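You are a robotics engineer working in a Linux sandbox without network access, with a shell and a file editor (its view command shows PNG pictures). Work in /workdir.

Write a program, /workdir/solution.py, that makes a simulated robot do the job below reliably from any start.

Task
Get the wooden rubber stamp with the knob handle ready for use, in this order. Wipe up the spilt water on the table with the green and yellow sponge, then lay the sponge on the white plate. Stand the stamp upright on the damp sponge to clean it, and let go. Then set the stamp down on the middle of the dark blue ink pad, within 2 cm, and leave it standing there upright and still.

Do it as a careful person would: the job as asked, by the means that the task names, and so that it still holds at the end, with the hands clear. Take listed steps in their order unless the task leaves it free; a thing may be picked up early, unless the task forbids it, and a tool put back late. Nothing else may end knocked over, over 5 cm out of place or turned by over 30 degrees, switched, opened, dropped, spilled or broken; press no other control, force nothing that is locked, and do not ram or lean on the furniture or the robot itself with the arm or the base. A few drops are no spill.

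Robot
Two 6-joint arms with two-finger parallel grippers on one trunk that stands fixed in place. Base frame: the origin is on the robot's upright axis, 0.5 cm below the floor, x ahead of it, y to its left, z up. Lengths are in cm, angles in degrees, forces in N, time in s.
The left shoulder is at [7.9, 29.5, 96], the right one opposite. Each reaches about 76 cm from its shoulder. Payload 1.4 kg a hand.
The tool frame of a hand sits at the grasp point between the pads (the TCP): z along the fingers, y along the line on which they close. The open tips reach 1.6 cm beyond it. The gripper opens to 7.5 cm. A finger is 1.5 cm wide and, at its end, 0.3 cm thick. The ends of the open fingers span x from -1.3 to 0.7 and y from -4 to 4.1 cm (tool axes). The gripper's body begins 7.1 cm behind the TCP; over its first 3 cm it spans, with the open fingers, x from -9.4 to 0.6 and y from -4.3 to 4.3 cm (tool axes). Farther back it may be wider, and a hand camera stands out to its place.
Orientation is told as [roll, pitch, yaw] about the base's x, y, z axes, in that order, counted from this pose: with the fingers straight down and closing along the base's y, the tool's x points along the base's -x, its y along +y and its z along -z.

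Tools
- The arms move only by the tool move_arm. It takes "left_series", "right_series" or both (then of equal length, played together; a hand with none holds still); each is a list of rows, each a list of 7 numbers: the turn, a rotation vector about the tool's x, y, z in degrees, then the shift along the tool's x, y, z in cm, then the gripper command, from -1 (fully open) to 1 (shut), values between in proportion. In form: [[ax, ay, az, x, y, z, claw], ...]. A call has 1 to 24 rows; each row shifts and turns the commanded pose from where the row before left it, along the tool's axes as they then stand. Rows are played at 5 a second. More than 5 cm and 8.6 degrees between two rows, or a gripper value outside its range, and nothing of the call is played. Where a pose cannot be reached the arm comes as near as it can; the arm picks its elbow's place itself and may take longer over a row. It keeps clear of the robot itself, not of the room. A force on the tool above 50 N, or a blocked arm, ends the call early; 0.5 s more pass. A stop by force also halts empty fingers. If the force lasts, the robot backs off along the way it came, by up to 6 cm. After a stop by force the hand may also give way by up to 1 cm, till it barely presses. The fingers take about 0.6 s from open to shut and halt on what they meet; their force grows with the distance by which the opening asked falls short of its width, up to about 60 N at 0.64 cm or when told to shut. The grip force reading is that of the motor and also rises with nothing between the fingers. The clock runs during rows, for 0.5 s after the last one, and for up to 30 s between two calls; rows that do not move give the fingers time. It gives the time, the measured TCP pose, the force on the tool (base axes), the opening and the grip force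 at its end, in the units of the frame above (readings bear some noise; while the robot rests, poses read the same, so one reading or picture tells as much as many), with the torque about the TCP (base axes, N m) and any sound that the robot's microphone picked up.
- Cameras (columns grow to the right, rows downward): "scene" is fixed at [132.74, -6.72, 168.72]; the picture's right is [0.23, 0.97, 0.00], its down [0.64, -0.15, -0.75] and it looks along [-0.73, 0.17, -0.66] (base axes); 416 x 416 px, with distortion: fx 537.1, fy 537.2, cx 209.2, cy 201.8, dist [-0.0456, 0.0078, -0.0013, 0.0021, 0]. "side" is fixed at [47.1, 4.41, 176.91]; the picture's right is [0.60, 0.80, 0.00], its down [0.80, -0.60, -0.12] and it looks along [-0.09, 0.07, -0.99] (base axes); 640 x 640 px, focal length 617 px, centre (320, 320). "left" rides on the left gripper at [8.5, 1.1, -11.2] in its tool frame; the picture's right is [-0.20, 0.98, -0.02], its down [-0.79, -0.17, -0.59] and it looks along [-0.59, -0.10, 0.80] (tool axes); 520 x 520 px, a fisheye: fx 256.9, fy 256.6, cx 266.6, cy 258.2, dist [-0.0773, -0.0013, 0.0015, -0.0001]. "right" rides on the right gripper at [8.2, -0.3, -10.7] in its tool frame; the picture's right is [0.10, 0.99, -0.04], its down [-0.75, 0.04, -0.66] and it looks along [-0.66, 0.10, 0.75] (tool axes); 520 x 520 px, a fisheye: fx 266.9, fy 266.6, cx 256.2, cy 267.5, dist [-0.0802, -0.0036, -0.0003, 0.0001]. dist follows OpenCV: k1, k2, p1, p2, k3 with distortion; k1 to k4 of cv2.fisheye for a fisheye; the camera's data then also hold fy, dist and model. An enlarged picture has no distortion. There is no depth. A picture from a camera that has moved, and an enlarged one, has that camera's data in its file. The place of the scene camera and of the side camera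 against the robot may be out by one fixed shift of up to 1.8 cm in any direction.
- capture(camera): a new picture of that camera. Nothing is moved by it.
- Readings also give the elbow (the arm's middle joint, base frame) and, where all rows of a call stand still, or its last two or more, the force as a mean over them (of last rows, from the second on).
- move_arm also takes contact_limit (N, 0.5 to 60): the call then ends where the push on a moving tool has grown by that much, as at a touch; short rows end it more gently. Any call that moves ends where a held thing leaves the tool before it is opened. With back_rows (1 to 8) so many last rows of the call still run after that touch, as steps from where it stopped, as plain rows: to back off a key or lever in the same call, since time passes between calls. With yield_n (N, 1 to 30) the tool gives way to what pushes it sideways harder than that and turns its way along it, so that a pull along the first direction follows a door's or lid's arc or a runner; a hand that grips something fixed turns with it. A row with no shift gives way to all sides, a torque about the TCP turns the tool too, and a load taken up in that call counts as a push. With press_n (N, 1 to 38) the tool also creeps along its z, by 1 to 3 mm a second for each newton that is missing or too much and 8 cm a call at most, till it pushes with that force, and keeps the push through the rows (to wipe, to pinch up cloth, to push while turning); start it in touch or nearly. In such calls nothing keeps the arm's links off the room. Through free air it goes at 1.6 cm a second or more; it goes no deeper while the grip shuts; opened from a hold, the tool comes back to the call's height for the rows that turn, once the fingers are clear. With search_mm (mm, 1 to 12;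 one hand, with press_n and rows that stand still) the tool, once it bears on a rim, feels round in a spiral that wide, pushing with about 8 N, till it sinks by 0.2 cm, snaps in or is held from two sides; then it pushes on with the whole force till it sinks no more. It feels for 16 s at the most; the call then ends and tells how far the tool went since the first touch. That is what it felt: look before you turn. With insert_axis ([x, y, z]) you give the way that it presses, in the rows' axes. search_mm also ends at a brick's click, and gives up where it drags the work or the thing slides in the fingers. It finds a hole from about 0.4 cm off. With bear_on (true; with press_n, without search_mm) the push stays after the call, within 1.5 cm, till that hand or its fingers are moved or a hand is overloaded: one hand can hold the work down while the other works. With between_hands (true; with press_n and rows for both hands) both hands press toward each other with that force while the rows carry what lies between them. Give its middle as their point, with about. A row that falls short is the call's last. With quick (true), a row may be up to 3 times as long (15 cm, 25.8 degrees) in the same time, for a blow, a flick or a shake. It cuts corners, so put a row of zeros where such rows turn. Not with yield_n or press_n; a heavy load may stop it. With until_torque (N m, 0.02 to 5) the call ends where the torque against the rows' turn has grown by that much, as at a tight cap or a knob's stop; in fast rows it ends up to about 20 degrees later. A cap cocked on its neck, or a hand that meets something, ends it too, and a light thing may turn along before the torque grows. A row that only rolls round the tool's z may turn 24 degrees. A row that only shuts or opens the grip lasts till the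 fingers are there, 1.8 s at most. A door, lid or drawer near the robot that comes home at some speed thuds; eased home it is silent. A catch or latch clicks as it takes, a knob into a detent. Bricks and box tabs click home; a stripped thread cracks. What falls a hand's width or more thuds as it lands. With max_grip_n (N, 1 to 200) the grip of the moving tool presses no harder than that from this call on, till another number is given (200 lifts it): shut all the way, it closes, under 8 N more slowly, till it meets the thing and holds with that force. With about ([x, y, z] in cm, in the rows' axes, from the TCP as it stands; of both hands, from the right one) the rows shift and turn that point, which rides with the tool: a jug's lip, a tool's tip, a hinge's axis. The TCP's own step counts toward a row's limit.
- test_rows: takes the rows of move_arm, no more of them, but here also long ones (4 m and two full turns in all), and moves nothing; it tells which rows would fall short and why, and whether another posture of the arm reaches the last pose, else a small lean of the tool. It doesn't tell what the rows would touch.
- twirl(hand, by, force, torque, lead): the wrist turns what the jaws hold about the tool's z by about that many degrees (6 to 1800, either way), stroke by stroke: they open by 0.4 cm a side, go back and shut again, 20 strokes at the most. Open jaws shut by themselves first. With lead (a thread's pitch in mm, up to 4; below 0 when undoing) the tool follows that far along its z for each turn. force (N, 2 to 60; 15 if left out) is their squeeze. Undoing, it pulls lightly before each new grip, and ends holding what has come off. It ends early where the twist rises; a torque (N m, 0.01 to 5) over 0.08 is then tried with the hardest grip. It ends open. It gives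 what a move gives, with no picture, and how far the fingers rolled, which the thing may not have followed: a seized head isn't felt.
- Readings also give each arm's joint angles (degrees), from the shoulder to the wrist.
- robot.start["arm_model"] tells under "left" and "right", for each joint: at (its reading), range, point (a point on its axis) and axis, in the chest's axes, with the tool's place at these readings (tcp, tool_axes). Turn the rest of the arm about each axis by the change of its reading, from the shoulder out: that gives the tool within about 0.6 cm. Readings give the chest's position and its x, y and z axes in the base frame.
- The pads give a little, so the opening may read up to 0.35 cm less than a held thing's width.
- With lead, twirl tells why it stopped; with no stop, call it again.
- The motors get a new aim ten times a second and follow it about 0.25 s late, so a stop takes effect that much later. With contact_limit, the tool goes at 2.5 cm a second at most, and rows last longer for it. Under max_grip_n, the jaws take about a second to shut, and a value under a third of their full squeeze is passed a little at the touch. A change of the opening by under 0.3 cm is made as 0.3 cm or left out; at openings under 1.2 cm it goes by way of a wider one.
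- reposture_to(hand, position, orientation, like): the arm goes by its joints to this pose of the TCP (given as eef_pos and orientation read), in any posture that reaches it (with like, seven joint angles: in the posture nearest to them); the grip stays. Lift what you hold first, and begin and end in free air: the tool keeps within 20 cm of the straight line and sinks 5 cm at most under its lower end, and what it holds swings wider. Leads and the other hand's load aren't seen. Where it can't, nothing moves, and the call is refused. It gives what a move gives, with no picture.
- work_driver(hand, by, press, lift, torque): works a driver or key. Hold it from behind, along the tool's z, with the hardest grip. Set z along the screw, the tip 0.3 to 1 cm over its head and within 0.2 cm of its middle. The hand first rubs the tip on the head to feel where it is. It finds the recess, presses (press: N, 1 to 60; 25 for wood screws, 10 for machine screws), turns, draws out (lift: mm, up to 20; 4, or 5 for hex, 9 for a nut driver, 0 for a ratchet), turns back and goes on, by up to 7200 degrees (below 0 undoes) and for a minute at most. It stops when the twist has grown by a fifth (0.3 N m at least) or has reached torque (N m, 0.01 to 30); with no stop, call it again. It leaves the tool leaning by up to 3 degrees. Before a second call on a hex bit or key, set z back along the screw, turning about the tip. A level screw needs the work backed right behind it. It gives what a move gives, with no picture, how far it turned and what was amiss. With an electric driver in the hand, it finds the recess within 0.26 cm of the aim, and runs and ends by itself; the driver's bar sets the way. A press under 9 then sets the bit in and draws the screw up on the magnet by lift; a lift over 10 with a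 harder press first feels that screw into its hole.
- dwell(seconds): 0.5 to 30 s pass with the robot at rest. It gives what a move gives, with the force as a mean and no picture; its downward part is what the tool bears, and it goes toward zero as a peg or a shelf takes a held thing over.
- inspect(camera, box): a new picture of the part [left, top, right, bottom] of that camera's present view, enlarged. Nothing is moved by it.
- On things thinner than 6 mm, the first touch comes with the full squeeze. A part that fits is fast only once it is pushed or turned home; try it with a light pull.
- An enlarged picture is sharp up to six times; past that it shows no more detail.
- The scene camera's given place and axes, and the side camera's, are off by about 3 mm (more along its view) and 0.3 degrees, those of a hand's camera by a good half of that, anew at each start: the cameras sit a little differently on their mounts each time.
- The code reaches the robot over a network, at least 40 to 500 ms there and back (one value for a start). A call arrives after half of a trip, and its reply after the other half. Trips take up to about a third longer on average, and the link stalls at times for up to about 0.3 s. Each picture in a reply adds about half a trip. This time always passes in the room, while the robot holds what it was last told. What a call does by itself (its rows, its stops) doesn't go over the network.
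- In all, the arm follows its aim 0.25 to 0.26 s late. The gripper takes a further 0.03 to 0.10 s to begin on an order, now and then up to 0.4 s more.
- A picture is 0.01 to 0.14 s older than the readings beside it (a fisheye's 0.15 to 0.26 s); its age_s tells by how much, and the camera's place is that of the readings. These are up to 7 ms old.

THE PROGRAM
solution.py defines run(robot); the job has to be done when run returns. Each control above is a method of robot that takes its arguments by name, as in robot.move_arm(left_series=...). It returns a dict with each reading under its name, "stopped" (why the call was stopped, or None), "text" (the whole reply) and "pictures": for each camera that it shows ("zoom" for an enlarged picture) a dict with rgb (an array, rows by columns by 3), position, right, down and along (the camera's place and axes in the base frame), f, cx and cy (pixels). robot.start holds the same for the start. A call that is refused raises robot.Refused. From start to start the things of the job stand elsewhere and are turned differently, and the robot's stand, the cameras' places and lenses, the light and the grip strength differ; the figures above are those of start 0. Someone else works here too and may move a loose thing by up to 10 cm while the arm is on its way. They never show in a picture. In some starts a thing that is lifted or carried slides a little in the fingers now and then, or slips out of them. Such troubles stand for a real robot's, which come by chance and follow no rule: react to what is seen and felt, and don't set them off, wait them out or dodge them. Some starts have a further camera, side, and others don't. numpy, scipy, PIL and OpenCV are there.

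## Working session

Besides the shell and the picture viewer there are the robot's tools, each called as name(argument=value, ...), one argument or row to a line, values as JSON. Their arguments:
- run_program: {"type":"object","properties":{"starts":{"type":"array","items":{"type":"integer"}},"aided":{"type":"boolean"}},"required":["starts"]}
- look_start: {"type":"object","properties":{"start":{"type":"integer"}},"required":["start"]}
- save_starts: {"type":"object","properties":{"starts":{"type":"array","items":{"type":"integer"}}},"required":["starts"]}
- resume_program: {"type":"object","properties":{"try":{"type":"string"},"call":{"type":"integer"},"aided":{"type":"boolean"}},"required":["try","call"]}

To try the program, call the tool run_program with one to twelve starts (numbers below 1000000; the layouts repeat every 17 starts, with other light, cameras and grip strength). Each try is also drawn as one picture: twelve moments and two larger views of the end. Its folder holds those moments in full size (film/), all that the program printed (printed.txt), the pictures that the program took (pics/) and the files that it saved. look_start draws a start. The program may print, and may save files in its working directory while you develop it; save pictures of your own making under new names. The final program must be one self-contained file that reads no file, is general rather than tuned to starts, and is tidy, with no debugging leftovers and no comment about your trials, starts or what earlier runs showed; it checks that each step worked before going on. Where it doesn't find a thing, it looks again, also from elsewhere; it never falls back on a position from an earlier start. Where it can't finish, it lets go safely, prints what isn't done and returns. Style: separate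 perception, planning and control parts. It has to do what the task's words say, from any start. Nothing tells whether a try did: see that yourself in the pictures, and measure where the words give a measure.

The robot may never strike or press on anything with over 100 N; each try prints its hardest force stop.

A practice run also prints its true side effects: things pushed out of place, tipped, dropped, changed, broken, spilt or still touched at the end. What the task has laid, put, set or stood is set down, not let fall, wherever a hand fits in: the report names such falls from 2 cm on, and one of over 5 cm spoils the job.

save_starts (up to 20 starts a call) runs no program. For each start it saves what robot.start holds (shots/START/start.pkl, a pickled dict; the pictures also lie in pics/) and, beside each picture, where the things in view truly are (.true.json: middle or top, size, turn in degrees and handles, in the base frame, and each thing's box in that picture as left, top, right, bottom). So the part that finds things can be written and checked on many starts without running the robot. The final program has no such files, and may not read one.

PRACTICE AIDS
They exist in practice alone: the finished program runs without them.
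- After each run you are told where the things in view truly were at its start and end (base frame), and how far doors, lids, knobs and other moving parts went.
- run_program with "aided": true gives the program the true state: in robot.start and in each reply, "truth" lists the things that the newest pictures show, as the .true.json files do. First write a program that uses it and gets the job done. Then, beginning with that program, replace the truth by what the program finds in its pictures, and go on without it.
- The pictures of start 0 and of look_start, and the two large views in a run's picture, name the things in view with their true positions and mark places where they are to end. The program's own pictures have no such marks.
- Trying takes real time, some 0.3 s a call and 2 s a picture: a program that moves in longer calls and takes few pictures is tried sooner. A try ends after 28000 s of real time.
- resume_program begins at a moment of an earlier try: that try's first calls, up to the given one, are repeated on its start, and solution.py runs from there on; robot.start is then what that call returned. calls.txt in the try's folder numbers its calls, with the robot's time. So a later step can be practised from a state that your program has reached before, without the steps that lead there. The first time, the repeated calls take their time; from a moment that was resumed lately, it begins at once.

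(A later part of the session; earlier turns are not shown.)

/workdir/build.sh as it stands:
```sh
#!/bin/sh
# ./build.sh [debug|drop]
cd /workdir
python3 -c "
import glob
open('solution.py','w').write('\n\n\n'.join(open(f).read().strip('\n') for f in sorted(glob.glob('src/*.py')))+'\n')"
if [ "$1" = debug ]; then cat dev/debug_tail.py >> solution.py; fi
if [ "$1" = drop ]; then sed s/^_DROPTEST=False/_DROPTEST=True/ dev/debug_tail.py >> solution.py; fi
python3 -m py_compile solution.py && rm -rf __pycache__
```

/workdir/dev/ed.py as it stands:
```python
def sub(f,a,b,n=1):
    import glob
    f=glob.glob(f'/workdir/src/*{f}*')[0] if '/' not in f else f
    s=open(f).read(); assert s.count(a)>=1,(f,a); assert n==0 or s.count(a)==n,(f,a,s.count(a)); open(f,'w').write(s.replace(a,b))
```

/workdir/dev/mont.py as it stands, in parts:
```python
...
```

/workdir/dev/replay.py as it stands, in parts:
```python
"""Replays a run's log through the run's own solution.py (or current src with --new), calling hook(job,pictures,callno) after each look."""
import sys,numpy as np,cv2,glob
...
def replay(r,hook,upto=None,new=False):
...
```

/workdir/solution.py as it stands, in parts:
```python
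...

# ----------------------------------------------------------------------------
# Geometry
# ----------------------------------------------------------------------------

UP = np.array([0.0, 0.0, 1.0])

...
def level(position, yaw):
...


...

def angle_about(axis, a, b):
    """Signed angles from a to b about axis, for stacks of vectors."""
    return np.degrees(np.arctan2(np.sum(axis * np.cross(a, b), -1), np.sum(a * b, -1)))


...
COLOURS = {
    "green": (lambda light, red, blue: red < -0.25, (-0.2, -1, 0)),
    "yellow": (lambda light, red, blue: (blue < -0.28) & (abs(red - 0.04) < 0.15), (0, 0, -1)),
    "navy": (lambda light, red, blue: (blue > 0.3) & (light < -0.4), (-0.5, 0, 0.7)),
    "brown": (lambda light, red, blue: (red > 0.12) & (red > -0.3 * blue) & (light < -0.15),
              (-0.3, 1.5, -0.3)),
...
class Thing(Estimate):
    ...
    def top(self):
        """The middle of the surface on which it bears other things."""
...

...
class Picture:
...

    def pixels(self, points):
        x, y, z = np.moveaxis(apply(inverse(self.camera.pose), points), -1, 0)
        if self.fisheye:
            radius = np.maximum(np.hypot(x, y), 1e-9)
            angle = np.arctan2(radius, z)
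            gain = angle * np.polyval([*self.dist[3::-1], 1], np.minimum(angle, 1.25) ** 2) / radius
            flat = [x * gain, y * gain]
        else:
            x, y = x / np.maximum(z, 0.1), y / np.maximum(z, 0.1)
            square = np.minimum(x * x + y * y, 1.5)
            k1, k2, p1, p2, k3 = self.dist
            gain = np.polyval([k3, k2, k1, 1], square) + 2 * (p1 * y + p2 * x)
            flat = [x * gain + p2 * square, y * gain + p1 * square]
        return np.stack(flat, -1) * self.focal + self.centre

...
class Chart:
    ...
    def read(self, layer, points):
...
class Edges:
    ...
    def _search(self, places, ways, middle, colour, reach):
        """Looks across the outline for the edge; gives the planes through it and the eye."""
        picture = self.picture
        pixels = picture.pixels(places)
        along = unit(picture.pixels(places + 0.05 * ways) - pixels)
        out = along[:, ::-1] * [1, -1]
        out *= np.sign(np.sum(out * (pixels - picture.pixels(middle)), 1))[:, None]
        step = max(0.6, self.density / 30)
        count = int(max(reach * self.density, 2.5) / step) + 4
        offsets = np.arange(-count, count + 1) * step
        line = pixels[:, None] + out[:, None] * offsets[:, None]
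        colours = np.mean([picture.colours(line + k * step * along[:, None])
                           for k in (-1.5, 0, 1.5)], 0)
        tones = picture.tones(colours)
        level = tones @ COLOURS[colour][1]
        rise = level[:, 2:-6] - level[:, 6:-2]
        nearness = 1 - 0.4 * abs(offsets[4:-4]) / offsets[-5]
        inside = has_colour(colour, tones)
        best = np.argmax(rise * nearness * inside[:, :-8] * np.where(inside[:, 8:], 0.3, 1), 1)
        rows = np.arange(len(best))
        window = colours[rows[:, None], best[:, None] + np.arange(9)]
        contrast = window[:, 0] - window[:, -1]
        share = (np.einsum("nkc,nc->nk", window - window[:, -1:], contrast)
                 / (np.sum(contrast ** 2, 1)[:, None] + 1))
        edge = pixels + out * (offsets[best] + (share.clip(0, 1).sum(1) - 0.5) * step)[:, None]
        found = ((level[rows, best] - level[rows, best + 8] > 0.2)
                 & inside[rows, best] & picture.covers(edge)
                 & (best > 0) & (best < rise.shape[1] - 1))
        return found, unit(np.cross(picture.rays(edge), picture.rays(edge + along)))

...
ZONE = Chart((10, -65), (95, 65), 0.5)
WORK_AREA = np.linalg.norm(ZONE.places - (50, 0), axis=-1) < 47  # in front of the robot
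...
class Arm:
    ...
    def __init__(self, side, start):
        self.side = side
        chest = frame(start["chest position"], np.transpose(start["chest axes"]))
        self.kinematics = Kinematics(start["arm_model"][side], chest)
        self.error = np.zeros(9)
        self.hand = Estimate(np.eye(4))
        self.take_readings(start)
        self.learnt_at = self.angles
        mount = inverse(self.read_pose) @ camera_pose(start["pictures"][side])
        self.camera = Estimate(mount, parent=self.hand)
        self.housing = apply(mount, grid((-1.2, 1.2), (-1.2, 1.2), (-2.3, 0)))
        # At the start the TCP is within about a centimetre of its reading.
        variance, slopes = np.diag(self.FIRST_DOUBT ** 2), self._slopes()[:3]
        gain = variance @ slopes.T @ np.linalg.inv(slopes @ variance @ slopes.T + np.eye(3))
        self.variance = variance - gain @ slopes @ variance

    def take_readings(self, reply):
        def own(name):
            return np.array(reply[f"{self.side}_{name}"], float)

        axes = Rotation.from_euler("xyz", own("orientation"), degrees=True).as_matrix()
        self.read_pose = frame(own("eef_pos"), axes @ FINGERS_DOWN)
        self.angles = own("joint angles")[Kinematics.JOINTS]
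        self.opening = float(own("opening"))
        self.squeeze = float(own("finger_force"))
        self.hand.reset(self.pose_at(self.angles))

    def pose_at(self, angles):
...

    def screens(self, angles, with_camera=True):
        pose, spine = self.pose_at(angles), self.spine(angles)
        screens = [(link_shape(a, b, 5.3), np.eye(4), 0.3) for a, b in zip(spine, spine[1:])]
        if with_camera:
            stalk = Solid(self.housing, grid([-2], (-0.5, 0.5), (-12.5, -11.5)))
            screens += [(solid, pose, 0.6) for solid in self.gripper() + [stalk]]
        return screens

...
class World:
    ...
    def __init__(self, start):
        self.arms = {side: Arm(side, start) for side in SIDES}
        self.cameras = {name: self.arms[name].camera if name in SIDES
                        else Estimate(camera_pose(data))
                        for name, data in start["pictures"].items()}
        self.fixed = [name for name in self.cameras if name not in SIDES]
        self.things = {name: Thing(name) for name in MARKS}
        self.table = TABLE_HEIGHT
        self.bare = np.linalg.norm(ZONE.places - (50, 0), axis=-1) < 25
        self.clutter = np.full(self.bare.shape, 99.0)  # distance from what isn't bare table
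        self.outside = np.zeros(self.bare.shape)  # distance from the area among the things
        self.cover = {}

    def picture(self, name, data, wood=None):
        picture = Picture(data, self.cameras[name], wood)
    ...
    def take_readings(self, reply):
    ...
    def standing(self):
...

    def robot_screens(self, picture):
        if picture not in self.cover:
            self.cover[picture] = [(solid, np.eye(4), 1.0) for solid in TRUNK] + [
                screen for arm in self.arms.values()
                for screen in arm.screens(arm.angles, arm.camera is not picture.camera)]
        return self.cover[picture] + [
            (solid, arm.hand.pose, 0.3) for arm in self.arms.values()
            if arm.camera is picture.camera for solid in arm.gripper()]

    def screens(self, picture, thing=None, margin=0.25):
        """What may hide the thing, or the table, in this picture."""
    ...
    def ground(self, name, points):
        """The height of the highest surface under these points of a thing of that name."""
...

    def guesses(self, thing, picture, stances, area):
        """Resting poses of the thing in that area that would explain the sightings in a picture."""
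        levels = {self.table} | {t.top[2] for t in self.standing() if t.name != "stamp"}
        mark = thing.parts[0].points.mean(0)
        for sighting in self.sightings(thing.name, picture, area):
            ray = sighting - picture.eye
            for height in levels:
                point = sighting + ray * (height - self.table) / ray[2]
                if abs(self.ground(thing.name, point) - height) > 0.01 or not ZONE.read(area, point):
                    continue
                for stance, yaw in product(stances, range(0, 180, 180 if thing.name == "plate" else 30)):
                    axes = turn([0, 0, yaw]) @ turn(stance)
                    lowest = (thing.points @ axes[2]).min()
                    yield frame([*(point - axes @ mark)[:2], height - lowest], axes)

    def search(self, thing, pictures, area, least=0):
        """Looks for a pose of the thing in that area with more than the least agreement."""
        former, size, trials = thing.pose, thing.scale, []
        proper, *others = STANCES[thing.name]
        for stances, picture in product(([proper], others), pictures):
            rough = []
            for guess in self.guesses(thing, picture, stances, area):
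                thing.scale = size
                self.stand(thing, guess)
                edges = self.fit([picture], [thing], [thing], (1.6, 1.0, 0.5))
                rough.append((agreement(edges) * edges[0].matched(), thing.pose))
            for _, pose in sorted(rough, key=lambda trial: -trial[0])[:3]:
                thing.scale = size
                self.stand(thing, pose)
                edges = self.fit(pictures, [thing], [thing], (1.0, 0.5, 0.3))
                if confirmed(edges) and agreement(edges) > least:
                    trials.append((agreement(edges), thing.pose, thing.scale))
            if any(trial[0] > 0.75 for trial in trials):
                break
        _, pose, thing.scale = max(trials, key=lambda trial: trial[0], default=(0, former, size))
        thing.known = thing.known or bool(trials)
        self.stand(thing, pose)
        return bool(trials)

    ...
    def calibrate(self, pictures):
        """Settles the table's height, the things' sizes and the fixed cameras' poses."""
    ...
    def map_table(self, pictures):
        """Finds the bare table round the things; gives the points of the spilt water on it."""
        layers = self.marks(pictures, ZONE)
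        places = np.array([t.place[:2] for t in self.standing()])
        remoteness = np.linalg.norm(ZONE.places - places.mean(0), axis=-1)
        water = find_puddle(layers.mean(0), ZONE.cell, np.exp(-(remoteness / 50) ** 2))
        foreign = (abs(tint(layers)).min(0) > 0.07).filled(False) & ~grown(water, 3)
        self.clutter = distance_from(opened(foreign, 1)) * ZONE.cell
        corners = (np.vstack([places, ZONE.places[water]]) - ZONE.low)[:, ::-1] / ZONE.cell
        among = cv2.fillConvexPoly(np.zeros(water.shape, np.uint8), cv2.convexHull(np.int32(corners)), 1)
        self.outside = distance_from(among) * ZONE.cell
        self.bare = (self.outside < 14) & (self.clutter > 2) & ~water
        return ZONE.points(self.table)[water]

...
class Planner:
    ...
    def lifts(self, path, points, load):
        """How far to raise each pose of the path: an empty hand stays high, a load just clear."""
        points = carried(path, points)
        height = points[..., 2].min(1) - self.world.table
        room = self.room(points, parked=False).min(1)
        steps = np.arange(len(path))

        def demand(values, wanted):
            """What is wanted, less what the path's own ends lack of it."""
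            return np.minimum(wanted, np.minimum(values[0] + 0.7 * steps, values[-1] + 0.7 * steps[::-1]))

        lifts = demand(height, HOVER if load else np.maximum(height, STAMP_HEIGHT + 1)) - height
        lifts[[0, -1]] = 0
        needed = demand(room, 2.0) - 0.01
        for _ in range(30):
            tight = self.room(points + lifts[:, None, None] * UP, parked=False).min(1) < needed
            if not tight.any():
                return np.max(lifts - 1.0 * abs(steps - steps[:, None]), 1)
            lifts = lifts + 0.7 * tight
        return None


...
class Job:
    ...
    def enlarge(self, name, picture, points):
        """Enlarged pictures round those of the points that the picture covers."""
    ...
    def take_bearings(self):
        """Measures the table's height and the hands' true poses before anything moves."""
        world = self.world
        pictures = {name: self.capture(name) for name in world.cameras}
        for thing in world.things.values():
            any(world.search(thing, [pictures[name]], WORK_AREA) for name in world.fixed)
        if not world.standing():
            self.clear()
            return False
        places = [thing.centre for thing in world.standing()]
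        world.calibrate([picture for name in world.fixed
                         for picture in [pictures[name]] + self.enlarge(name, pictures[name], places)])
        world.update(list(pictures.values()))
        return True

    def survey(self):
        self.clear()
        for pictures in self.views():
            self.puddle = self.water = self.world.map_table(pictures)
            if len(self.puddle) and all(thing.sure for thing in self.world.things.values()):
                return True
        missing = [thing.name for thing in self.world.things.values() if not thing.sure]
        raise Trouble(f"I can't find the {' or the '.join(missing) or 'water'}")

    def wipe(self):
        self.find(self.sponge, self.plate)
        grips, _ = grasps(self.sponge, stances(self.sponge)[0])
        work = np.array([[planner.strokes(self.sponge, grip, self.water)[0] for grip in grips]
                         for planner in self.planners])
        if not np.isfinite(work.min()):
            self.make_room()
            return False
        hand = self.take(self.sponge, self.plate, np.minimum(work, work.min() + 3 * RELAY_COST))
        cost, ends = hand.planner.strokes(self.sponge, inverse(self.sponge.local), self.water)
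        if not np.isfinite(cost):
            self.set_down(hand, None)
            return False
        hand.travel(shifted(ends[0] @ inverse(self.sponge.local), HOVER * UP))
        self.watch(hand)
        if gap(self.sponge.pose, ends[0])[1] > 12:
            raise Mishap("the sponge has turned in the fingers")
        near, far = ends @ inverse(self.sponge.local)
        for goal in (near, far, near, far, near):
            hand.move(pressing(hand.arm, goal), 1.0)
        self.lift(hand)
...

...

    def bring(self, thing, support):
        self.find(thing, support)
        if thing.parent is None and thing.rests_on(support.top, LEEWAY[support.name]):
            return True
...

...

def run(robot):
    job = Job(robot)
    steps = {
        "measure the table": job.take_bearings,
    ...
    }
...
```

```bash
cd /workdir/dev && python3 - <<'EOF'
from ed import sub
sub('world','''    def guesses(self, thing, picture, stances, area):
        """Resting poses of the thing in that area that would explain the sightings in a picture."""
        levels = {self.table} | {t.top[2] for t in self.standing() if t.name != "stamp"}
''','''    def guesses(self, thing, picture, turns, area):
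        """Resting poses of the thing in that area that would explain the sightings in a picture."""
        levels = {self.table} | {t.top[2] for t in self.standing() if t.name != "stamp"}
        yaws = [0] if thing.name == "plate" else range(0, 180, 30)
''')
sub('world','''                if abs(self.ground(thing.name, point) - height) > 0.01 or not ZONE.read(area, point):
                    continue
                for stance, yaw in product(stances, range(0, 180, 180 if thing.name == "plate" else 30)):
''','''                borne = abs(self.ground(thing.name, point) - height) < 0.01
                if not (borne and ZONE.read(area, point)):
                    continue
                for stance, yaw in product(turns, yaws):
''')
sub('world','''        for stances, picture in product(([proper], others), pictures):
            rough = []
            for guess in self.guesses(thing, picture, stances, area):''','''        for turns, picture in product(([proper], others), pictures):
            rough = []
            for guess in self.guesses(thing, picture, turns, area):''')
sub('world','''        among = cv2.fillConvexPoly(np.zeros(water.shape, np.uint8), cv2.convexHull(np.int32(corners)), 1)
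''','''        among = np.zeros(water.shape, np.uint8)
        cv2.fillConvexPoly(among, cv2.convexHull(np.int32(corners)), 1)
''')
sub('world','''    def screens(self, angles, with_camera=True):
        pose, spine = self.pose_at(angles), self.spine(angles)
''','''    def screens(self, with_hand):
        """The arm's parts that may hide things, as (solid, pose, margin)."""
        pose, spine = self.pose_at(self.angles), self.spine(self.angles)
''')
sub('world','if with_camera:','if with_hand:')
sub('world','arm.screens(arm.angles, arm.camera is not picture.camera)','arm.screens(with_hand=arm.camera is not picture.camera)')
sub('world','''    def robot_screens(self, picture):
''','''    def robot_screens(self, picture):
        """The robot's parts in this picture; a camera's own gripper moves with its estimate."""
''')
sub('world','''        self.cover = {}

    def picture''','''        self.cover = {}  # the robot's parts in each of the present pictures

    def picture''')
sub('world','''    def take_readings(self, reply):
        def own(name):''','''    def take_readings(self, reply):
        """Notes this arm's readings in a reply of the robot."""
        def own(name):''')
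sub('planning','''            return np.minimum(wanted, np.minimum(values[0] + 0.7 * steps, values[-1] + 0.7 * steps[::-1]))
''','''            from_ends = np.minimum(values[0] + 0.7 * steps, values[-1] + 0.7 * steps[::-1])
            return np.minimum(wanted, from_ends)
''')
sub('planning','lifts - 1.0 * abs(','lifts - abs(')
sub('control','''        for thing in world.things.values():
            any(world.search(thing, [pictures[name]], WORK_AREA) for name in world.fixed)
''','''        for thing, name in product(world.things.values(), world.fixed):
            if not thing.known:
                world.search(thing, [pictures[name]], WORK_AREA)
''')
sub('control','''        places = [thing.centre for thing in world.standing()]
        world.calibrate([picture for name in world.fixed
                         for picture in [pictures[name]] + self.enlarge(name, pictures[name], places)])
''','''        places, fixed = [thing.centre for thing in world.standing()], []
        for name in world.fixed:
            fixed += [pictures[name]] + self.enlarge(name, pictures[name], places)
        world.calibrate(fixed)
''')
sub('control','''    def survey(self):
''','''    def survey(self):
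        """Finds all the things and the water, with the arms out of the way."""
''')
sub('control','''    def wipe(self):
''','''    def wipe(self):
        """Rubs the sponge to and fro over the water, takes it away and looks at the table."""
''')
sub('control','''    def bring(self, thing, support):
''','''    def bring(self, thing, support):
        """Takes the thing a stop farther, unless it is seen resting on the support by itself."""
''')
sub('control','''def run(robot):
''','''def run(robot):
    """Does the job step by step; where a step fails, lets go safely and tells what is left."""
''')
sub('pictures','''        level = tones @ COLOURS[colour][1]
        rise = level[:, 2:-6] - level[:, 6:-2]''','''        strength = tones @ COLOURS[colour][1]
        rise = strength[:, 2:-6] - strength[:, 6:-2]''')
sub('pictures','((level[rows, best] - level[rows, best + 8]','((strength[rows, best] - strength[rows, best + 8]')
sub('pictures','''    def pixels(self, points):
''','''    def pixels(self, points):
        """Where points of the base frame show in the picture."""
''')
sub('kinematics','''def angle_about(''','''# ----------------------------------------------------------------------------
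# Kinematics
# ----------------------------------------------------------------------------

def angle_about(''')
EOF
cd .. && ./build.sh && awk 'length>100{print FILENAME":"FNR": "$0}' solution.py; grep -n "print(" solution.py; cd dev && OMP_NUM_THREADS=1 python3 - <<'EOF'
import replay
ks=[]
replay.replay('16_1',lambda G,j,p,k:ks.append((k,[t.sure for t in j.world.things.values()])),upto=22,new=True); print(ks)
EOF
cd .. && ./build.sh debug; python3 -c "print([(s,s%17) for s in (219,211,206,208,214,217,221,227,230,237,253,245)])"
```

```text
1789:                print(f"Trying again: {mishap}")
1900:            print(f"Stopped: {trouble}. Not done: {', '.join(list(steps)[index:])}.")
1902:    print("Done: the table is dry, the sponge is on the plate and the stamp stands on the ink pad.")
DIVERGED at 20 dwell move_arm
[(14, [True, True, True, True]), (19, [True, True, True, True])]
[(219, 15), (211, 7), (206, 2), (208, 4), (214, 10), (217, 13), (221, 0), (227, 6), (230, 9), (237, 16), (253, 15), (245, 7)]
```

run_program(
  starts=[219,211,206,208,214,217,221,227,230,237,253,245],
)

```text
start 219: the program ran to its end; ended at 245 s after 225 calls; force stops 0; side effects: none; picture: runs/017_start219/film.png
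truly, at the start (base frame, cm): sponge middle [54.9, 8.7, 76.8]; side plate middle [21.9, -6.8, 76.1], turned 20.0 degrees; rubber stamp middle [69.5, -9.0, 79.1], turned -23.0 degrees; ink pad middle [47.0, -17.4, 75.9], turned 115.0 degrees; pencil middle [47.3, -39.6, 75.5], turned -132.0 degrees; pencil middle [43.0, -42.8, 75.5], turned -131.0 degrees; bookplate card middle [25.5, -47.4, 75.2], turned -128.0 degrees
truly, at the end (base frame, cm): sponge middle [21.9, -6.8, 77.4]; side plate middle [21.8, -7.0, 76.1], turned 20.0 degrees; rubber stamp middle [47.2, -17.5, 80.5], turned 70.0 degrees; ink pad middle [47.0, -17.4, 75.9], turned 115.0 degrees; bookplate card middle [25.5, -47.4, 75.2], turned -128.0 degrees; library book middle [-1.9, -46.1, 76.4], turned -38.0 degrees; staple strip middle [21.7, -57.8, 75.5], turned -128.0 degrees; pencil middle [43.0, -42.8, 75.5], turned -131.0 degrees; staple strip middle [20.4, -59.6, 75.5], turned -128.0 degrees; pencil middle [47.3, -39.6, 75.5], turned -132.0 degrees; pencil middle [43.9, -51.5, 75.5], turned -137.0 degrees; cockled book middle [11.9, -67.9, 76.6], turned -126.0 degrees
truly, parts that move: television remote back button slides from 0 (shut) to 2 (open) mm: -0 at the start, -0 to -0 on the way, -0 at the end; air conditioner remote turbo button slides from 0 (shut) to 2 (open) mm: -0 at the start, -0 to -0 on the way, -0 at the end; television remote three button slides from 0 (shut) to 2 (open) mm: -0 at the start, -0 to -0 on the way, -0 at the end; label printer print button slides from 0 (shut) to 3 (open) mm: -0 at the start, -0 to -0 on the way, -0 at the end; air conditioner remote eco button slides from 0 (shut) to 2 (open) mm: -0 at the start, -0 to -0 on the way, -0 at the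 end; air conditioner remote cooler button slides from 0 (shut) to 2 (open) mm: -0 at the start, -0 to -0 on the way, -0 at the end; air conditioner remote warmer button slides from 0 (shut) to 2 (open) mm: -0 at the start, -0 to -0 on the way, -0 at the end; air conditioner remote power button slides from 0 (shut) to 2 (open) mm: -0 at the start, -0 to -0 on the way, -0 at the end
NOSIDE 1 | Done

start 211: the program ran to its end; ended at 271 s after 271 calls; force stops 0; side effects: none; picture: runs/017_start211/film.png
truly, at the start (base frame, cm): sponge middle [31.6, -8.0, 78.5]; side plate middle [46.3, -20.6, 77.9], turned -6.0 degrees; rubber stamp middle [29.8, 9.1, 80.8], turned 27.0 degrees; ink pad middle [52.2, 16.6, 77.6], turned 121.0 degrees
truly, at the end (base frame, cm): sponge middle [45.5, -20.0, 79.1]; side plate middle [46.3, -20.6, 77.9], turned -7.0 degrees; rubber stamp middle [53.0, 16.3, 82.2], turned 10.0 degrees; ink pad middle [53.0, 16.3, 77.6], turned 121.0 degrees; loan scanner middle [45.1, 51.8, 94.1], turned -51.0 degrees; loan scanner return button middle [56.3, 55.7, 82.6], slid to -0.0 (shut 0.0, open 0.3); loan scanner lend button middle [51.3, 61.9, 82.6], slid to -0.0 (shut 0.0, open 0.3)
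truly, parts that move: pedestal pen drawer slides from 0 (shut) to 380 (open) mm: 41.9 at the start, 41.9 to 41.9 on the way, 41.9 at the end; label printer print button slides from 0 (shut) to 3 (open) mm: -0 at the start, -0 to -0 on the way, -0 at the end; pedestal bindery drawer slides from 0 (shut) to 380 (open) mm: 0 at the start, 0 to 0 on the way, 0 at the end; loan scanner return button slides from 0 (shut) to 3 (open) mm: -0 at the start, -0 to -0 on the way, -0 at the end; loan scanner lend button slides from 0 (shut) to 3 (open) mm: -0 at the start, -0 to -0 on the way, -0 at the end; air conditioner remote turbo button slides from 0 (shut) to 2 (open) mm: -0 at the start, -0 to -0 on the way, -0 at the end; label printer lid turns from 0 (shut) to 100 (open) degrees: -0 at the start, -0 to -0 on the way, -0 at the end; television remote back button slides from 0 (shut) to 2 (open) mm: -0 at the start, -0 to -0 on the way, -0 at the end
NOSIDE 0 | Done

start 206: the program ran to its end; ended at 306 s after 245 calls; force stops 0; side effects: none; picture: runs/017_start206/film.png
truly, at the start (base frame, cm): sponge middle [29.1, 3.2, 77.0]; side plate middle [58.6, -18.3, 76.3], turned -65.0 degrees; rubber stamp middle [55.5, 22.4, 79.3], turned 35.0 degrees; ink pad middle [71.1, 12.0, 76.1], turned 53.0 degrees
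truly, at the end (base frame, cm): sponge middle [58.7, -18.3, 77.6]; side plate middle [58.8, -18.2, 76.3], turned -65.0 degrees; rubber stamp middle [71.3, 12.4, 80.7], turned 31.0 degrees; ink pad middle [71.2, 12.0, 76.1], turned 53.0 degrees
truly, parts that move: pedestal pen drawer slides from 0 (shut) to 380 (open) mm: 71.5 at the start, 71.5 to 71.5 on the way, 71.5 at the end; television remote three button slides from 0 (shut) to 2 (open) mm: -0 at the start, -0 to -0 on the way, -0 at the end; television remote back button slides from 0 (shut) to 2 (open) mm: -0 at the start, -0 to -0 on the way, -0 at the end; air conditioner remote turbo button slides from 0 (shut) to 2 (open) mm: -0 at the start, -0 to -0 on the way, -0 at the end; television remote one button slides from 0 (shut) to 2 (open) mm: -0 at the start, -0 to -0 on the way, -0 at the end; television remote two button slides from 0 (shut) to 2 (open) mm: -0 at the start, -0 to -0 on the way, -0 at the end; loan scanner return button slides from 0 (shut) to 3 (open) mm: -0 at the start, -0 to -0 on the way, -0 at the end; label printer print button slides from 0 (shut) to 3 (open) mm: -0 at the start, -0 to -0 on the way, -0 at the end
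NOSIDE 1 | Done

start 208: the program ran to its end; ended at 286 s after 248 calls; force stops 0; side effects: none; picture: runs/017_start208/film.png
truly, at the start (base frame, cm): sponge middle [45.7, 16.4, 76.7]; side plate middle [60.7, -15.3, 76.1], turned -128.0 degrees; rubber stamp middle [56.0, 31.2, 79.1], turned 25.0 degrees; ink pad middle [67.5, 3.6, 75.8], turned -58.0 degrees
truly, at the end (base frame, cm): sponge middle [60.7, -15.4, 77.4]; side plate middle [60.7, -15.3, 76.1], turned -128.0 degrees; rubber stamp middle [67.8, 3.8, 80.5], turned -20.0 degrees; ink pad middle [67.8, 3.8, 75.8], turned -57.0 degrees
truly, parts that move: pedestal pen drawer slides from 0 (shut) to 380 (open) mm: 0 at the start, 0 to 0 on the way, 0 at the end; television remote back button slides from 0 (shut) to 2 (open) mm: -0 at the start, -0 to -0 on the way, -0 at the end; television remote three button slides from 0 (shut) to 2 (open) mm: -0 at the start, -0 to -0 on the way, -0 at the end; television remote two button slides from 0 (shut) to 2 (open) mm: -0 at the start, -0 to -0 on the way, -0 at the end; television remote one button slides from 0 (shut) to 2 (open) mm: -0 at the start, -0 to -0 on the way, -0 at the end; television remote mute button slides from 0 (shut) to 2 (open) mm: -0 at the start, -0 to -0 on the way, -0 at the end; television remote softer button slides from 0 (shut) to 2 (open) mm: -0 at the start, -0 to -0 on the way, -0 at the end; label printer print button slides from 0 (shut) to 3 (open) mm: -0 at the start, -0 to -0 on the way, -0 at the end
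NOSIDE 1 | Done

start 214: the program ran to its end; ended at 229 s after 171 calls; force stops 0; side effects: none; picture: runs/017_start214/film.png
truly, at the start (base frame, cm): sponge middle [37.1, 5.7, 77.6]; side plate middle [49.3, -19.9, 76.9], turned 148.0 degrees; rubber stamp middle [41.7, 18.4, 79.9], turned 23.0 degrees; ink pad middle [57.9, 15.7, 76.7], turned -66.0 degrees; television remote three button middle [61.8, 48.2, 78.5], slid to -0.0 (shut 0.0, open 0.2)
truly, at the end (base frame, cm): sponge middle [49.8, -20.1, 78.2]; side plate middle [49.6, -19.9, 76.9], turned 148.0 degrees; rubber stamp middle [58.5, 15.7, 81.3], turned 11.0 degrees; ink pad middle [58.0, 15.7, 76.7], turned -66.0 degrees; loan scanner middle [44.6, 55.0, 93.2], turned -49.0 degrees
truly, parts that move: television remote three button slides from 0 (shut) to 2 (open) mm: -0 at the start, -0 to -0 on the way, -0 at the end; label printer print button slides from 0 (shut) to 3 (open) mm: -0 at the start, -0 to -0 on the way, -0 at the end; loan scanner return button slides from 0 (shut) to 3 (open) mm: -0 at the start, -0 to -0 on the way, -0 at the end; air conditioner remote turbo button slides from 0 (shut) to 2 (open) mm: -0 at the start, -0 to -0 on the way, -0 at the end; air conditioner remote eco button slides from 0 (shut) to 2 (open) mm: -0 at the start, -0 to -0 on the way, -0 at the end; air conditioner remote cooler button slides from 0 (shut) to 2 (open) mm: -0 at the start, -0 to -0 on the way, -0 at the end; label printer lid turns from 0 (shut) to 100 (open) degrees: -0 at the start, -0 to -0 on the way, -0 at the end; air conditioner remote warmer button slides from 0 (shut) to 2 (open) mm: -0 at the start, -0 to -0 on the way, -0 at the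 end
NOSIDE 1 | Done

start 217: the program ran to its end; ended at 201 s after 215 calls; force stops 0; side effects: none; picture: runs/017_start217/film.png
truly, at the start (base frame, cm): sponge middle [38.6, 1.9, 77.9]; side plate middle [65.5, -11.9, 77.2], turned -146.0 degrees; rubber stamp middle [53.6, 21.2, 80.2], turned 44.0 degrees; ink pad middle [57.7, 7.2, 76.9], turned -168.0 degrees; loan scanner middle [50.8, 54.9, 93.5], turned -45.0 degrees
truly, at the end (base frame, cm): sponge middle [65.7, -11.8, 78.5]; side plate middle [65.6, -11.9, 77.2], turned -146.0 degrees; rubber stamp middle [57.8, 7.3, 81.6], turned 40.0 degrees; ink pad middle [57.7, 7.2, 76.9], turned -168.0 degrees
truly, parts that move: pedestal pen drawer slides from 0 (shut) to 380 (open) mm: 0 at the start, 0 to 0 on the way, 0 at the end; loan scanner return button slides from 0 (shut) to 3 (open) mm: -0 at the start, -0 to -0 on the way, -0 at the end; label printer print button slides from 0 (shut) to 3 (open) mm: -0 at the start, -0 to -0 on the way, -0 at the end; label printer lid turns from 0 (shut) to 100 (open) degrees: -0 at the start, -0 to -0 on the way, -0 at the end; loan scanner lend button slides from 0 (shut) to 3 (open) mm: -0 at the start, -0 to -0 on the way, -0 at the end
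NOSIDE 0 | Done

start 221: the program ran to its end; ended at 210 s after 216 calls; force stops 0; side effects: none; picture: runs/017_start221/film.png
truly, at the start (base frame, cm): sponge middle [41.7, -2.6, 78.1]; side plate middle [66.9, 4.4, 77.4], turned 18.0 degrees; rubber stamp middle [51.0, 8.8, 80.4], turned 69.0 degrees; ink pad middle [57.4, 28.9, 77.2], turned -173.0 degrees
truly, at the end (base frame, cm): sponge middle [66.1, 4.3, 78.7]; side plate middle [66.9, 4.4, 77.4], turned 18.0 degrees; rubber stamp middle [57.5, 28.9, 81.8], turned 90.0 degrees; ink pad middle [57.4, 28.9, 77.2], turned -173.0 degrees; loan scanner middle [38.7, 58.9, 93.7], turned -39.0 degrees
truly, parts that move: pedestal pen drawer slides from 0 (shut) to 380 (open) mm: 55.9 at the start, 55.9 to 55.9 on the way, 55.9 at the end; pedestal bindery drawer slides from 0 (shut) to 380 (open) mm: 69.1 at the start, 69.1 to 69.1 on the way, 69.1 at the end; television remote three button slides from 0 (shut) to 2 (open) mm: -0 at the start, -0 to -0 on the way, -0 at the end; label printer print button slides from 0 (shut) to 3 (open) mm: -0 at the start, -0 to -0 on the way, -0 at the end; air conditioner remote turbo button slides from 0 (shut) to 2 (open) mm: -0 at the start, -0 to -0 on the way, -0 at the end; air conditioner remote eco button slides from 0 (shut) to 2 (open) mm: -0 at the start, -0 to -0 on the way, -0 at the end; television remote back button slides from 0 (shut) to 2 (open) mm: -0 at the start, -0 to -0 on the way, -0 at the end; air conditioner remote cooler button slides from 0 (shut) to 2 (open) mm: -0 at the start, -0 to -0 on the way, -0 at the end
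NOSIDE 0 | Done

start 227: the program ran to its end; ended at 446 s after 255 calls; force stops 0; side effects: none; picture: runs/017_start227/film.png
truly, at the start (base frame, cm): sponge middle [32.7, 8.0, 78.4]; side plate middle [47.8, -23.7, 77.8], turned -91.0 degrees; rubber stamp middle [45.9, 21.9, 80.7], turned 23.0 degrees; ink pad middle [59.7, -0.1, 77.5], turned -129.0 degrees; air conditioner remote turbo button middle [66.1, 36.2, 79.3], slid to -0.0 (shut 0.0, open 0.2); air conditioner remote middle [65.2, 34.6, 78.0], turned -69.0 degrees; air conditioner remote eco button middle [69.4, 35.0, 79.3], slid to -0.0 (shut 0.0, open 0.2); air conditioner remote cooler button middle [68.5, 37.1, 79.3], slid to -0.0 (shut 0.0, open 0.2); loan scanner middle [42.3, 50.9, 94.0], turned -49.0 degrees; loan scanner return button middle [53.3, 55.3, 82.5], slid to -0.0 (shut 0.0, open 0.3); air conditioner remote warmer button middle [71.8, 35.9, 79.3], slid to -0.0 (shut 0.0, open 0.2); television remote middle [63.2, 46.0, 78.0], turned -49.0 degrees; air conditioner remote power button middle [70.9, 38.1, 79.3], slid to -0.0 (shut 0.0, open 0.2)
truly, at the end (base frame, cm): sponge middle [39.3, -1.6, 78.4]; side plate middle [47.8, -23.7, 77.8], turned -91.0 degrees; rubber stamp middle [45.9, 21.9, 80.7], turned 23.0 degrees; ink pad middle [59.7, -0.1, 77.5], turned -129.0 degrees; loan scanner middle [42.3, 50.9, 94.0], turned -49.0 degrees; loan scanner return button middle [53.3, 55.3, 82.5], slid to -0.0 (shut 0.0, open 0.3); loan scanner lend button middle [48.1, 61.3, 82.5], slid to -0.0 (shut 0.0, open 0.3)
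truly, parts that move: air conditioner remote turbo button slides from 0 (shut) to 2 (open) mm: -0 at the start, -0 to -0 on the way, -0 at the end; air conditioner remote eco button slides from 0 (shut) to 2 (open) mm: -0 at the start, -0 to -0 on the way, -0 at the end; air conditioner remote cooler button slides from 0 (shut) to 2 (open) mm: -0 at the start, -0 to -0 on the way, -0 at the end; loan scanner return button slides from 0 (shut) to 3 (open) mm: -0 at the start, -0 to -0 on the way, -0 at the end; air conditioner remote warmer button slides from 0 (shut) to 2 (open) mm: -0 at the start, -0 to -0 on the way, -0 at the end; air conditioner remote power button slides from 0 (shut) to 2 (open) mm: -0 at the start, -0 to -0 on the way, -0 at the end; loan scanner lend button slides from 0 (shut) to 3 (open) mm: -0 at the start, -0 to -0 on the way, -0 at the end; pedestal bindery drawer slides from 0 (shut) to 380 (open) mm: 0 at the start, 0 to 0 on the way, 0 at the end
NOSIDE 1 | Stopped: it didn't work out in several tries. Not done: wipe up the water, lay the sponge on the plate, stand

start 230: the program ran to its end; ended at 227 s after 176 calls; force stops 0; side effects: none; picture: runs/017_start230/film.png
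truly, at the start (base frame, cm): sponge middle [45.1, 1.4, 77.7]; side plate middle [58.8, -21.0, 77.1], turned -180.0 degrees; rubber stamp middle [47.9, 23.3, 80.1], turned 33.0 degrees; ink pad middle [63.3, 9.5, 76.8], turned 179.0 degrees
truly, at the end (base frame, cm): sponge middle [58.5, -21.2, 78.3]; side plate middle [58.9, -21.0, 77.1], turned -180.0 degrees; rubber stamp middle [63.8, 9.7, 81.5], turned 19.0 degrees; ink pad middle [63.4, 9.6, 76.8], turned 179.0 degrees
truly, parts that move: pedestal pen drawer slides from 0 (shut) to 380 (open) mm: 0 at the start, 0 to 0 on the way, 0 at the end; television remote three button slides from 0 (shut) to 2 (open) mm: -0 at the start, -0 to -0 on the way, -0 at the end; television remote back button slides from 0 (shut) to 2 (open) mm: -0 at the start, -0 to -0 on the way, -0 at the end; television remote one button slides from 0 (shut) to 2 (open) mm: -0 at the start, -0 to -0 on the way, -0 at the end; television remote two button slides from 0 (shut) to 2 (open) mm: -0 at the start, -0 to -0 on the way, -0 at the end; air conditioner remote turbo button slides from 0 (shut) to 2 (open) mm: -0 at the start, -0 to -0 on the way, -0 at the end; television remote mute button slides from 0 (shut) to 2 (open) mm: -0 at the start, -0 to -0 on the way, -0 at the end; television remote softer button slides from 0 (shut) to 2 (open) mm: -0 at the start, -0 to -0 on the way, -0 at the end
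NOSIDE 1 | Done

start 237: the program ran to its end; ended at 195 s after 211 calls; force stops 0; side effects: none; picture: runs/017_start237/film.png
truly, at the start (base frame, cm): sponge middle [37.5, 8.7, 78.1]; side plate middle [51.2, -10.2, 77.4], turned 38.0 degrees; rubber stamp middle [51.6, 25.6, 80.4], turned 33.0 degrees; ink pad middle [63.5, 17.4, 77.1], turned -154.0 degrees
truly, at the end (base frame, cm): sponge middle [51.4, -10.2, 78.7]; side plate middle [51.2, -10.2, 77.4], turned 38.0 degrees; rubber stamp middle [63.7, 17.3, 81.8], turned 30.0 degrees; ink pad middle [63.6, 17.4, 77.1], turned -154.0 degrees
truly, parts that move: pedestal pen drawer slides from 0 (shut) to 380 (open) mm: 50.4 at the start, 50.4 to 50.4 on the way, 50.4 at the end; television remote three button slides from 0 (shut) to 2 (open) mm: -0 at the start, -0 to -0 on the way, -0 at the end; television remote back button slides from 0 (shut) to 2 (open) mm: -0 at the start, -0 to -0 on the way, -0 at the end; loan scanner return button slides from 0 (shut) to 3 (open) mm: -0 at the start, -0 to -0 on the way, -0 at the end; loan scanner lend button slides from 0 (shut) to 3 (open) mm: -0 at the start, -0 to -0 on the way, -0 at the end; television remote two button slides from 0 (shut) to 2 (open) mm: -0 at the start, -0 to -0 on the way, -0 at the end; television remote one button slides from 0 (shut) to 2 (open) mm: -0 at the start, -0 to -0 on the way, -0 at the end; television remote mute button slides from 0 (shut) to 2 (open) mm: -0 at the start, -0 to -0 on the way, -0 at the end
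NOSIDE 0 | Done

start 253: the program ran to its end; ended at 289 s after 316 calls; force stops 0; side effects: none; picture: runs/017_start253/film.png
truly, at the start (base frame, cm): sponge middle [54.9, 8.7, 76.8]; side plate middle [21.9, -6.8, 76.1], turned 20.0 degrees; rubber stamp middle [69.5, -9.0, 79.1], turned -23.0 degrees; ink pad middle [47.0, -17.4, 75.9], turned 115.0 degrees; pencil middle [47.3, -39.6, 75.5], turned -132.0 degrees; pencil middle [43.0, -42.8, 75.5], turned -131.0 degrees; bookplate card middle [25.5, -47.4, 75.2], turned -128.0 degrees
truly, at the end (base frame, cm): sponge middle [22.0, -6.7, 77.4]; side plate middle [21.9, -6.9, 76.1], turned 20.0 degrees; rubber stamp middle [47.1, -17.5, 80.5], turned 61.0 degrees; ink pad middle [47.0, -17.4, 75.9], turned 115.0 degrees; bookplate card middle [25.5, -47.4, 75.2], turned -128.0 degrees; staple strip middle [21.7, -57.8, 75.5], turned -128.0 degrees; library book middle [-1.9, -46.1, 76.4], turned -38.0 degrees; pencil middle [43.0, -42.8, 75.5], turned -131.0 degrees; staple strip middle [20.4, -59.6, 75.5], turned -128.0 degrees; pencil middle [47.3, -39.6, 75.5], turned -132.0 degrees; pencil middle [43.9, -51.5, 75.5], turned -137.0 degrees; cockled book middle [11.9, -67.9, 76.6], turned -126.0 degrees
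truly, parts that move: television remote back button slides from 0 (shut) to 2 (open) mm: -0 at the start, -0 to -0 on the way, -0 at the end; air conditioner remote turbo button slides from 0 (shut) to 2 (open) mm: -0 at the start, -0 to -0 on the way, -0 at the end; television remote three button slides from 0 (shut) to 2 (open) mm: -0 at the start, -0 to -0 on the way, -0 at the end; television remote two button slides from 0 (shut) to 2 (open) mm: -0 at the start, -0 to -0 on the way, -0 at the end; television remote one button slides from 0 (shut) to 2 (open) mm: -0 at the start, -0 to -0 on the way, -0 at the end; label printer print button slides from 0 (shut) to 3 (open) mm: -0 at the start, -0 to -0 on the way, -0 at the end; air conditioner remote eco button slides from 0 (shut) to 2 (open) mm: -0 at the start, -0 to -0 on the way, -0 at the end; air conditioner remote cooler button slides from 0 (shut) to 2 (open) mm: -0 at the start, -0 to -0 on the way, -0 at the end
NOSIDE 0 | Done

start 245: the program ran to its end; ended at 251 s after 233 calls; force stops 0; side effects: none; picture: runs/017_start245/film.png
truly, at the start (base frame, cm): sponge middle [31.6, -8.0, 78.5]; side plate middle [46.3, -20.6, 77.9], turned -6.0 degrees; rubber stamp middle [29.8, 9.1, 80.8], turned 27.0 degrees; ink pad middle [52.2, 16.6, 77.6], turned 121.0 degrees; loan scanner middle [45.1, 51.8, 94.1], turned -51.0 degrees; loan scanner return button middle [56.3, 55.7, 82.6], slid to -0.0 (shut 0.0, open 0.3)
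truly, at the end (base frame, cm): sponge middle [46.3, -20.7, 79.1]; side plate middle [46.3, -20.6, 77.9], turned -6.0 degrees; rubber stamp middle [52.4, 16.5, 82.2], turned 9.0 degrees; ink pad middle [52.3, 16.6, 77.6], turned 121.0 degrees; loan scanner middle [45.1, 51.8, 94.1], turned -51.0 degrees; loan scanner return button middle [56.3, 55.7, 82.6], slid to -0.0 (shut 0.0, open 0.3); loan scanner lend button middle [51.3, 62.0, 82.6], slid to -0.0 (shut 0.0, open 0.3)
truly, parts that move: loan scanner return button slides from 0 (shut) to 3 (open) mm: -0 at the start, -0 to -0 on the way, -0 at the end; pedestal pen drawer slides from 0 (shut) to 380 (open) mm: 41.9 at the start, 41.9 to 41.9 on the way, 41.9 at the end; pedestal bindery drawer slides from 0 (shut) to 380 (open) mm: 0 at the start, 0 to 0 on the way, 0 at the end; loan scanner lend button slides from 0 (shut) to 3 (open) mm: -0 at the start, -0 to -0 on the way, -0 at the end; label printer print button slides from 0 (shut) to 3 (open) mm: -0 at the start, -0 to -0 on the way, -0 at the end; air conditioner remote turbo button slides from 0 (shut) to 2 (open) mm: -0 at the start, -0 to -0 on the way, -0 at the end; label printer lid turns from 0 (shut) to 100 (open) degrees: -0 at the start, -0 to -0 on the way, -0 at the end; television remote back button slides from 0 (shut) to 2 (open) mm: -0 at the start, -0 to -0 on the way, -0 at the end
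NOSIDE 1 | Done
```

```bash
cd /workdir && python3 dev/scan.py 017 | cut -c1-400; grep -n "water left\|look" runs/017_start227/debug.txt | cut -c1-170 | head -16
```

```text
017_start206 1 lookcpu 25 stops 1 +r W0/1.00 - +l - +r - +r - +l -
017_start208 1 lookcpu 19 stops 3 +l W0/1.00 - +r - +l - +r - +r -
017_start211 0 lookcpu 27 stops 2 +l W0/1.00 - +r - +r - +l spoMOVED1.2@242 sta*tilt10@254 -
017_start214 1 lookcpu 13 stops 1 +r W0/1.00 - +r - +l -
017_start217 0 lookcpu 20 stops 1 +r W0/1.00 - +r - +r -
017_start219 1 lookcpu 20 stops 2 +l W290/1.00 W0/1.00 - +r - +r - +r -
017_start221 0 lookcpu 16 stops 1 +l W0/1.00 - +l - +l -
017_start227 1 lookcpu 25 stops 2 +l W216/1.00 W204/1.00 W183/1.00 W170/1.00 W183/1.00 W169/1.00 W172/1.00 W170/1.00 W160/1.00 W180/1.00 -
017_start230 1 lookcpu 14 stops 1 +r W0/1.00 - +r - +r -
017_start237 0 lookcpu 18 stops 0 +r W0/1.00 - +l - +l -
017_start245 1 lookcpu 23 stops 2 +r - +l W0/1.00 - +r - +r - +l -
017_start253 0 lookcpu 26 stops 1 +l W52/1.00 W11/1.00 W21/1.00 - +r - +r - +r -
4:   look 14: pla 0.95 [ 46.7 -23.3  77.2] z0.0 tilt 0/ | pad 0.90 [58.6  0.5 77. ] z0.0 tilt 0/ | spo 0.86 [31.3  8.6 77.8] z0.0 tilt 0/ | sta 0.91 [44.5 22.5 80.2] z0.0
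6:   look 19: pla 0.92 | pad 0.86 | spo 0.90 | sta 0.96 cpu 0.4
8:   look 23: pla 0.92 | pad 0.86 | spo 0.93 | sta 0.96 cpu 0.4
17:   look 34: pla 0.92 | pad 0.86 | spo* 0.76 [30.9  8.8 80.3] z2.2 tilt 3/ | sta 0.95 cpu 0.3
19:   look 39: pla 0.79 | pad 0.85 | spo* 0.76 [22.9 22.3 80.2] z2.3 tilt 0/ | sta 0.92 cpu 0.9
26:   look 48: pla 0.82 | pad 0.85 | spo* 0.70 [22.7 22.3 81.3] z3.3 tilt 1/ | sta 0.92 cpu 0.8
28:   look 54: pla 0.94 | pad 0.89 | spo* 0.83 [38.3 -0.7 80.9] z3.0 tilt 1/ | sta 0.91 cpu 0.5
29:   water left 216 shown 1.0 puddle [23.05 17.1  76.25] 36.0
31:   look 59: pla 0.81 | pad 0.85 | spo* 0.78 [26.  21.7 80.1] z2.1 tilt 2/ | sta 0.94 cpu 0.8
38:   look 68: pla 0.86 | pad 0.85 | spo* 0.84 [25.8 21.6 81.3] z3.3 tilt 1/ | sta 0.93 cpu 0.8
40:   look 74: pla 0.94 | pad 0.89 | spo* 0.82 [38.1 -0.8 80.7] z2.8 tilt 1/ | sta 0.90 cpu 0.5
41:   water left 204 shown 1.0 puddle [23.05 17.1  76.25] 36.0
43:   look 79: pla 0.78 | pad 0.86 | spo* 0.82 [24.8 21.9 80.4] z2.5 tilt 1/ | sta 0.93 cpu 0.8
50:   look 88: pla 0.81 | pad 0.85 | spo* 0.79 [24.3 21.9 81.4] z3.5 tilt 1/ | sta 0.92 cpu 0.8
52:   look 94: pla 0.94 | pad 0.89 | spo* 0.83 [38.2 -0.5 80.8] z2.9 tilt 1/ | sta 0.90 cpu 0.5
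53:   water left 183 shown 1.0 puddle [23.05 17.1  76.25] 36.0
```

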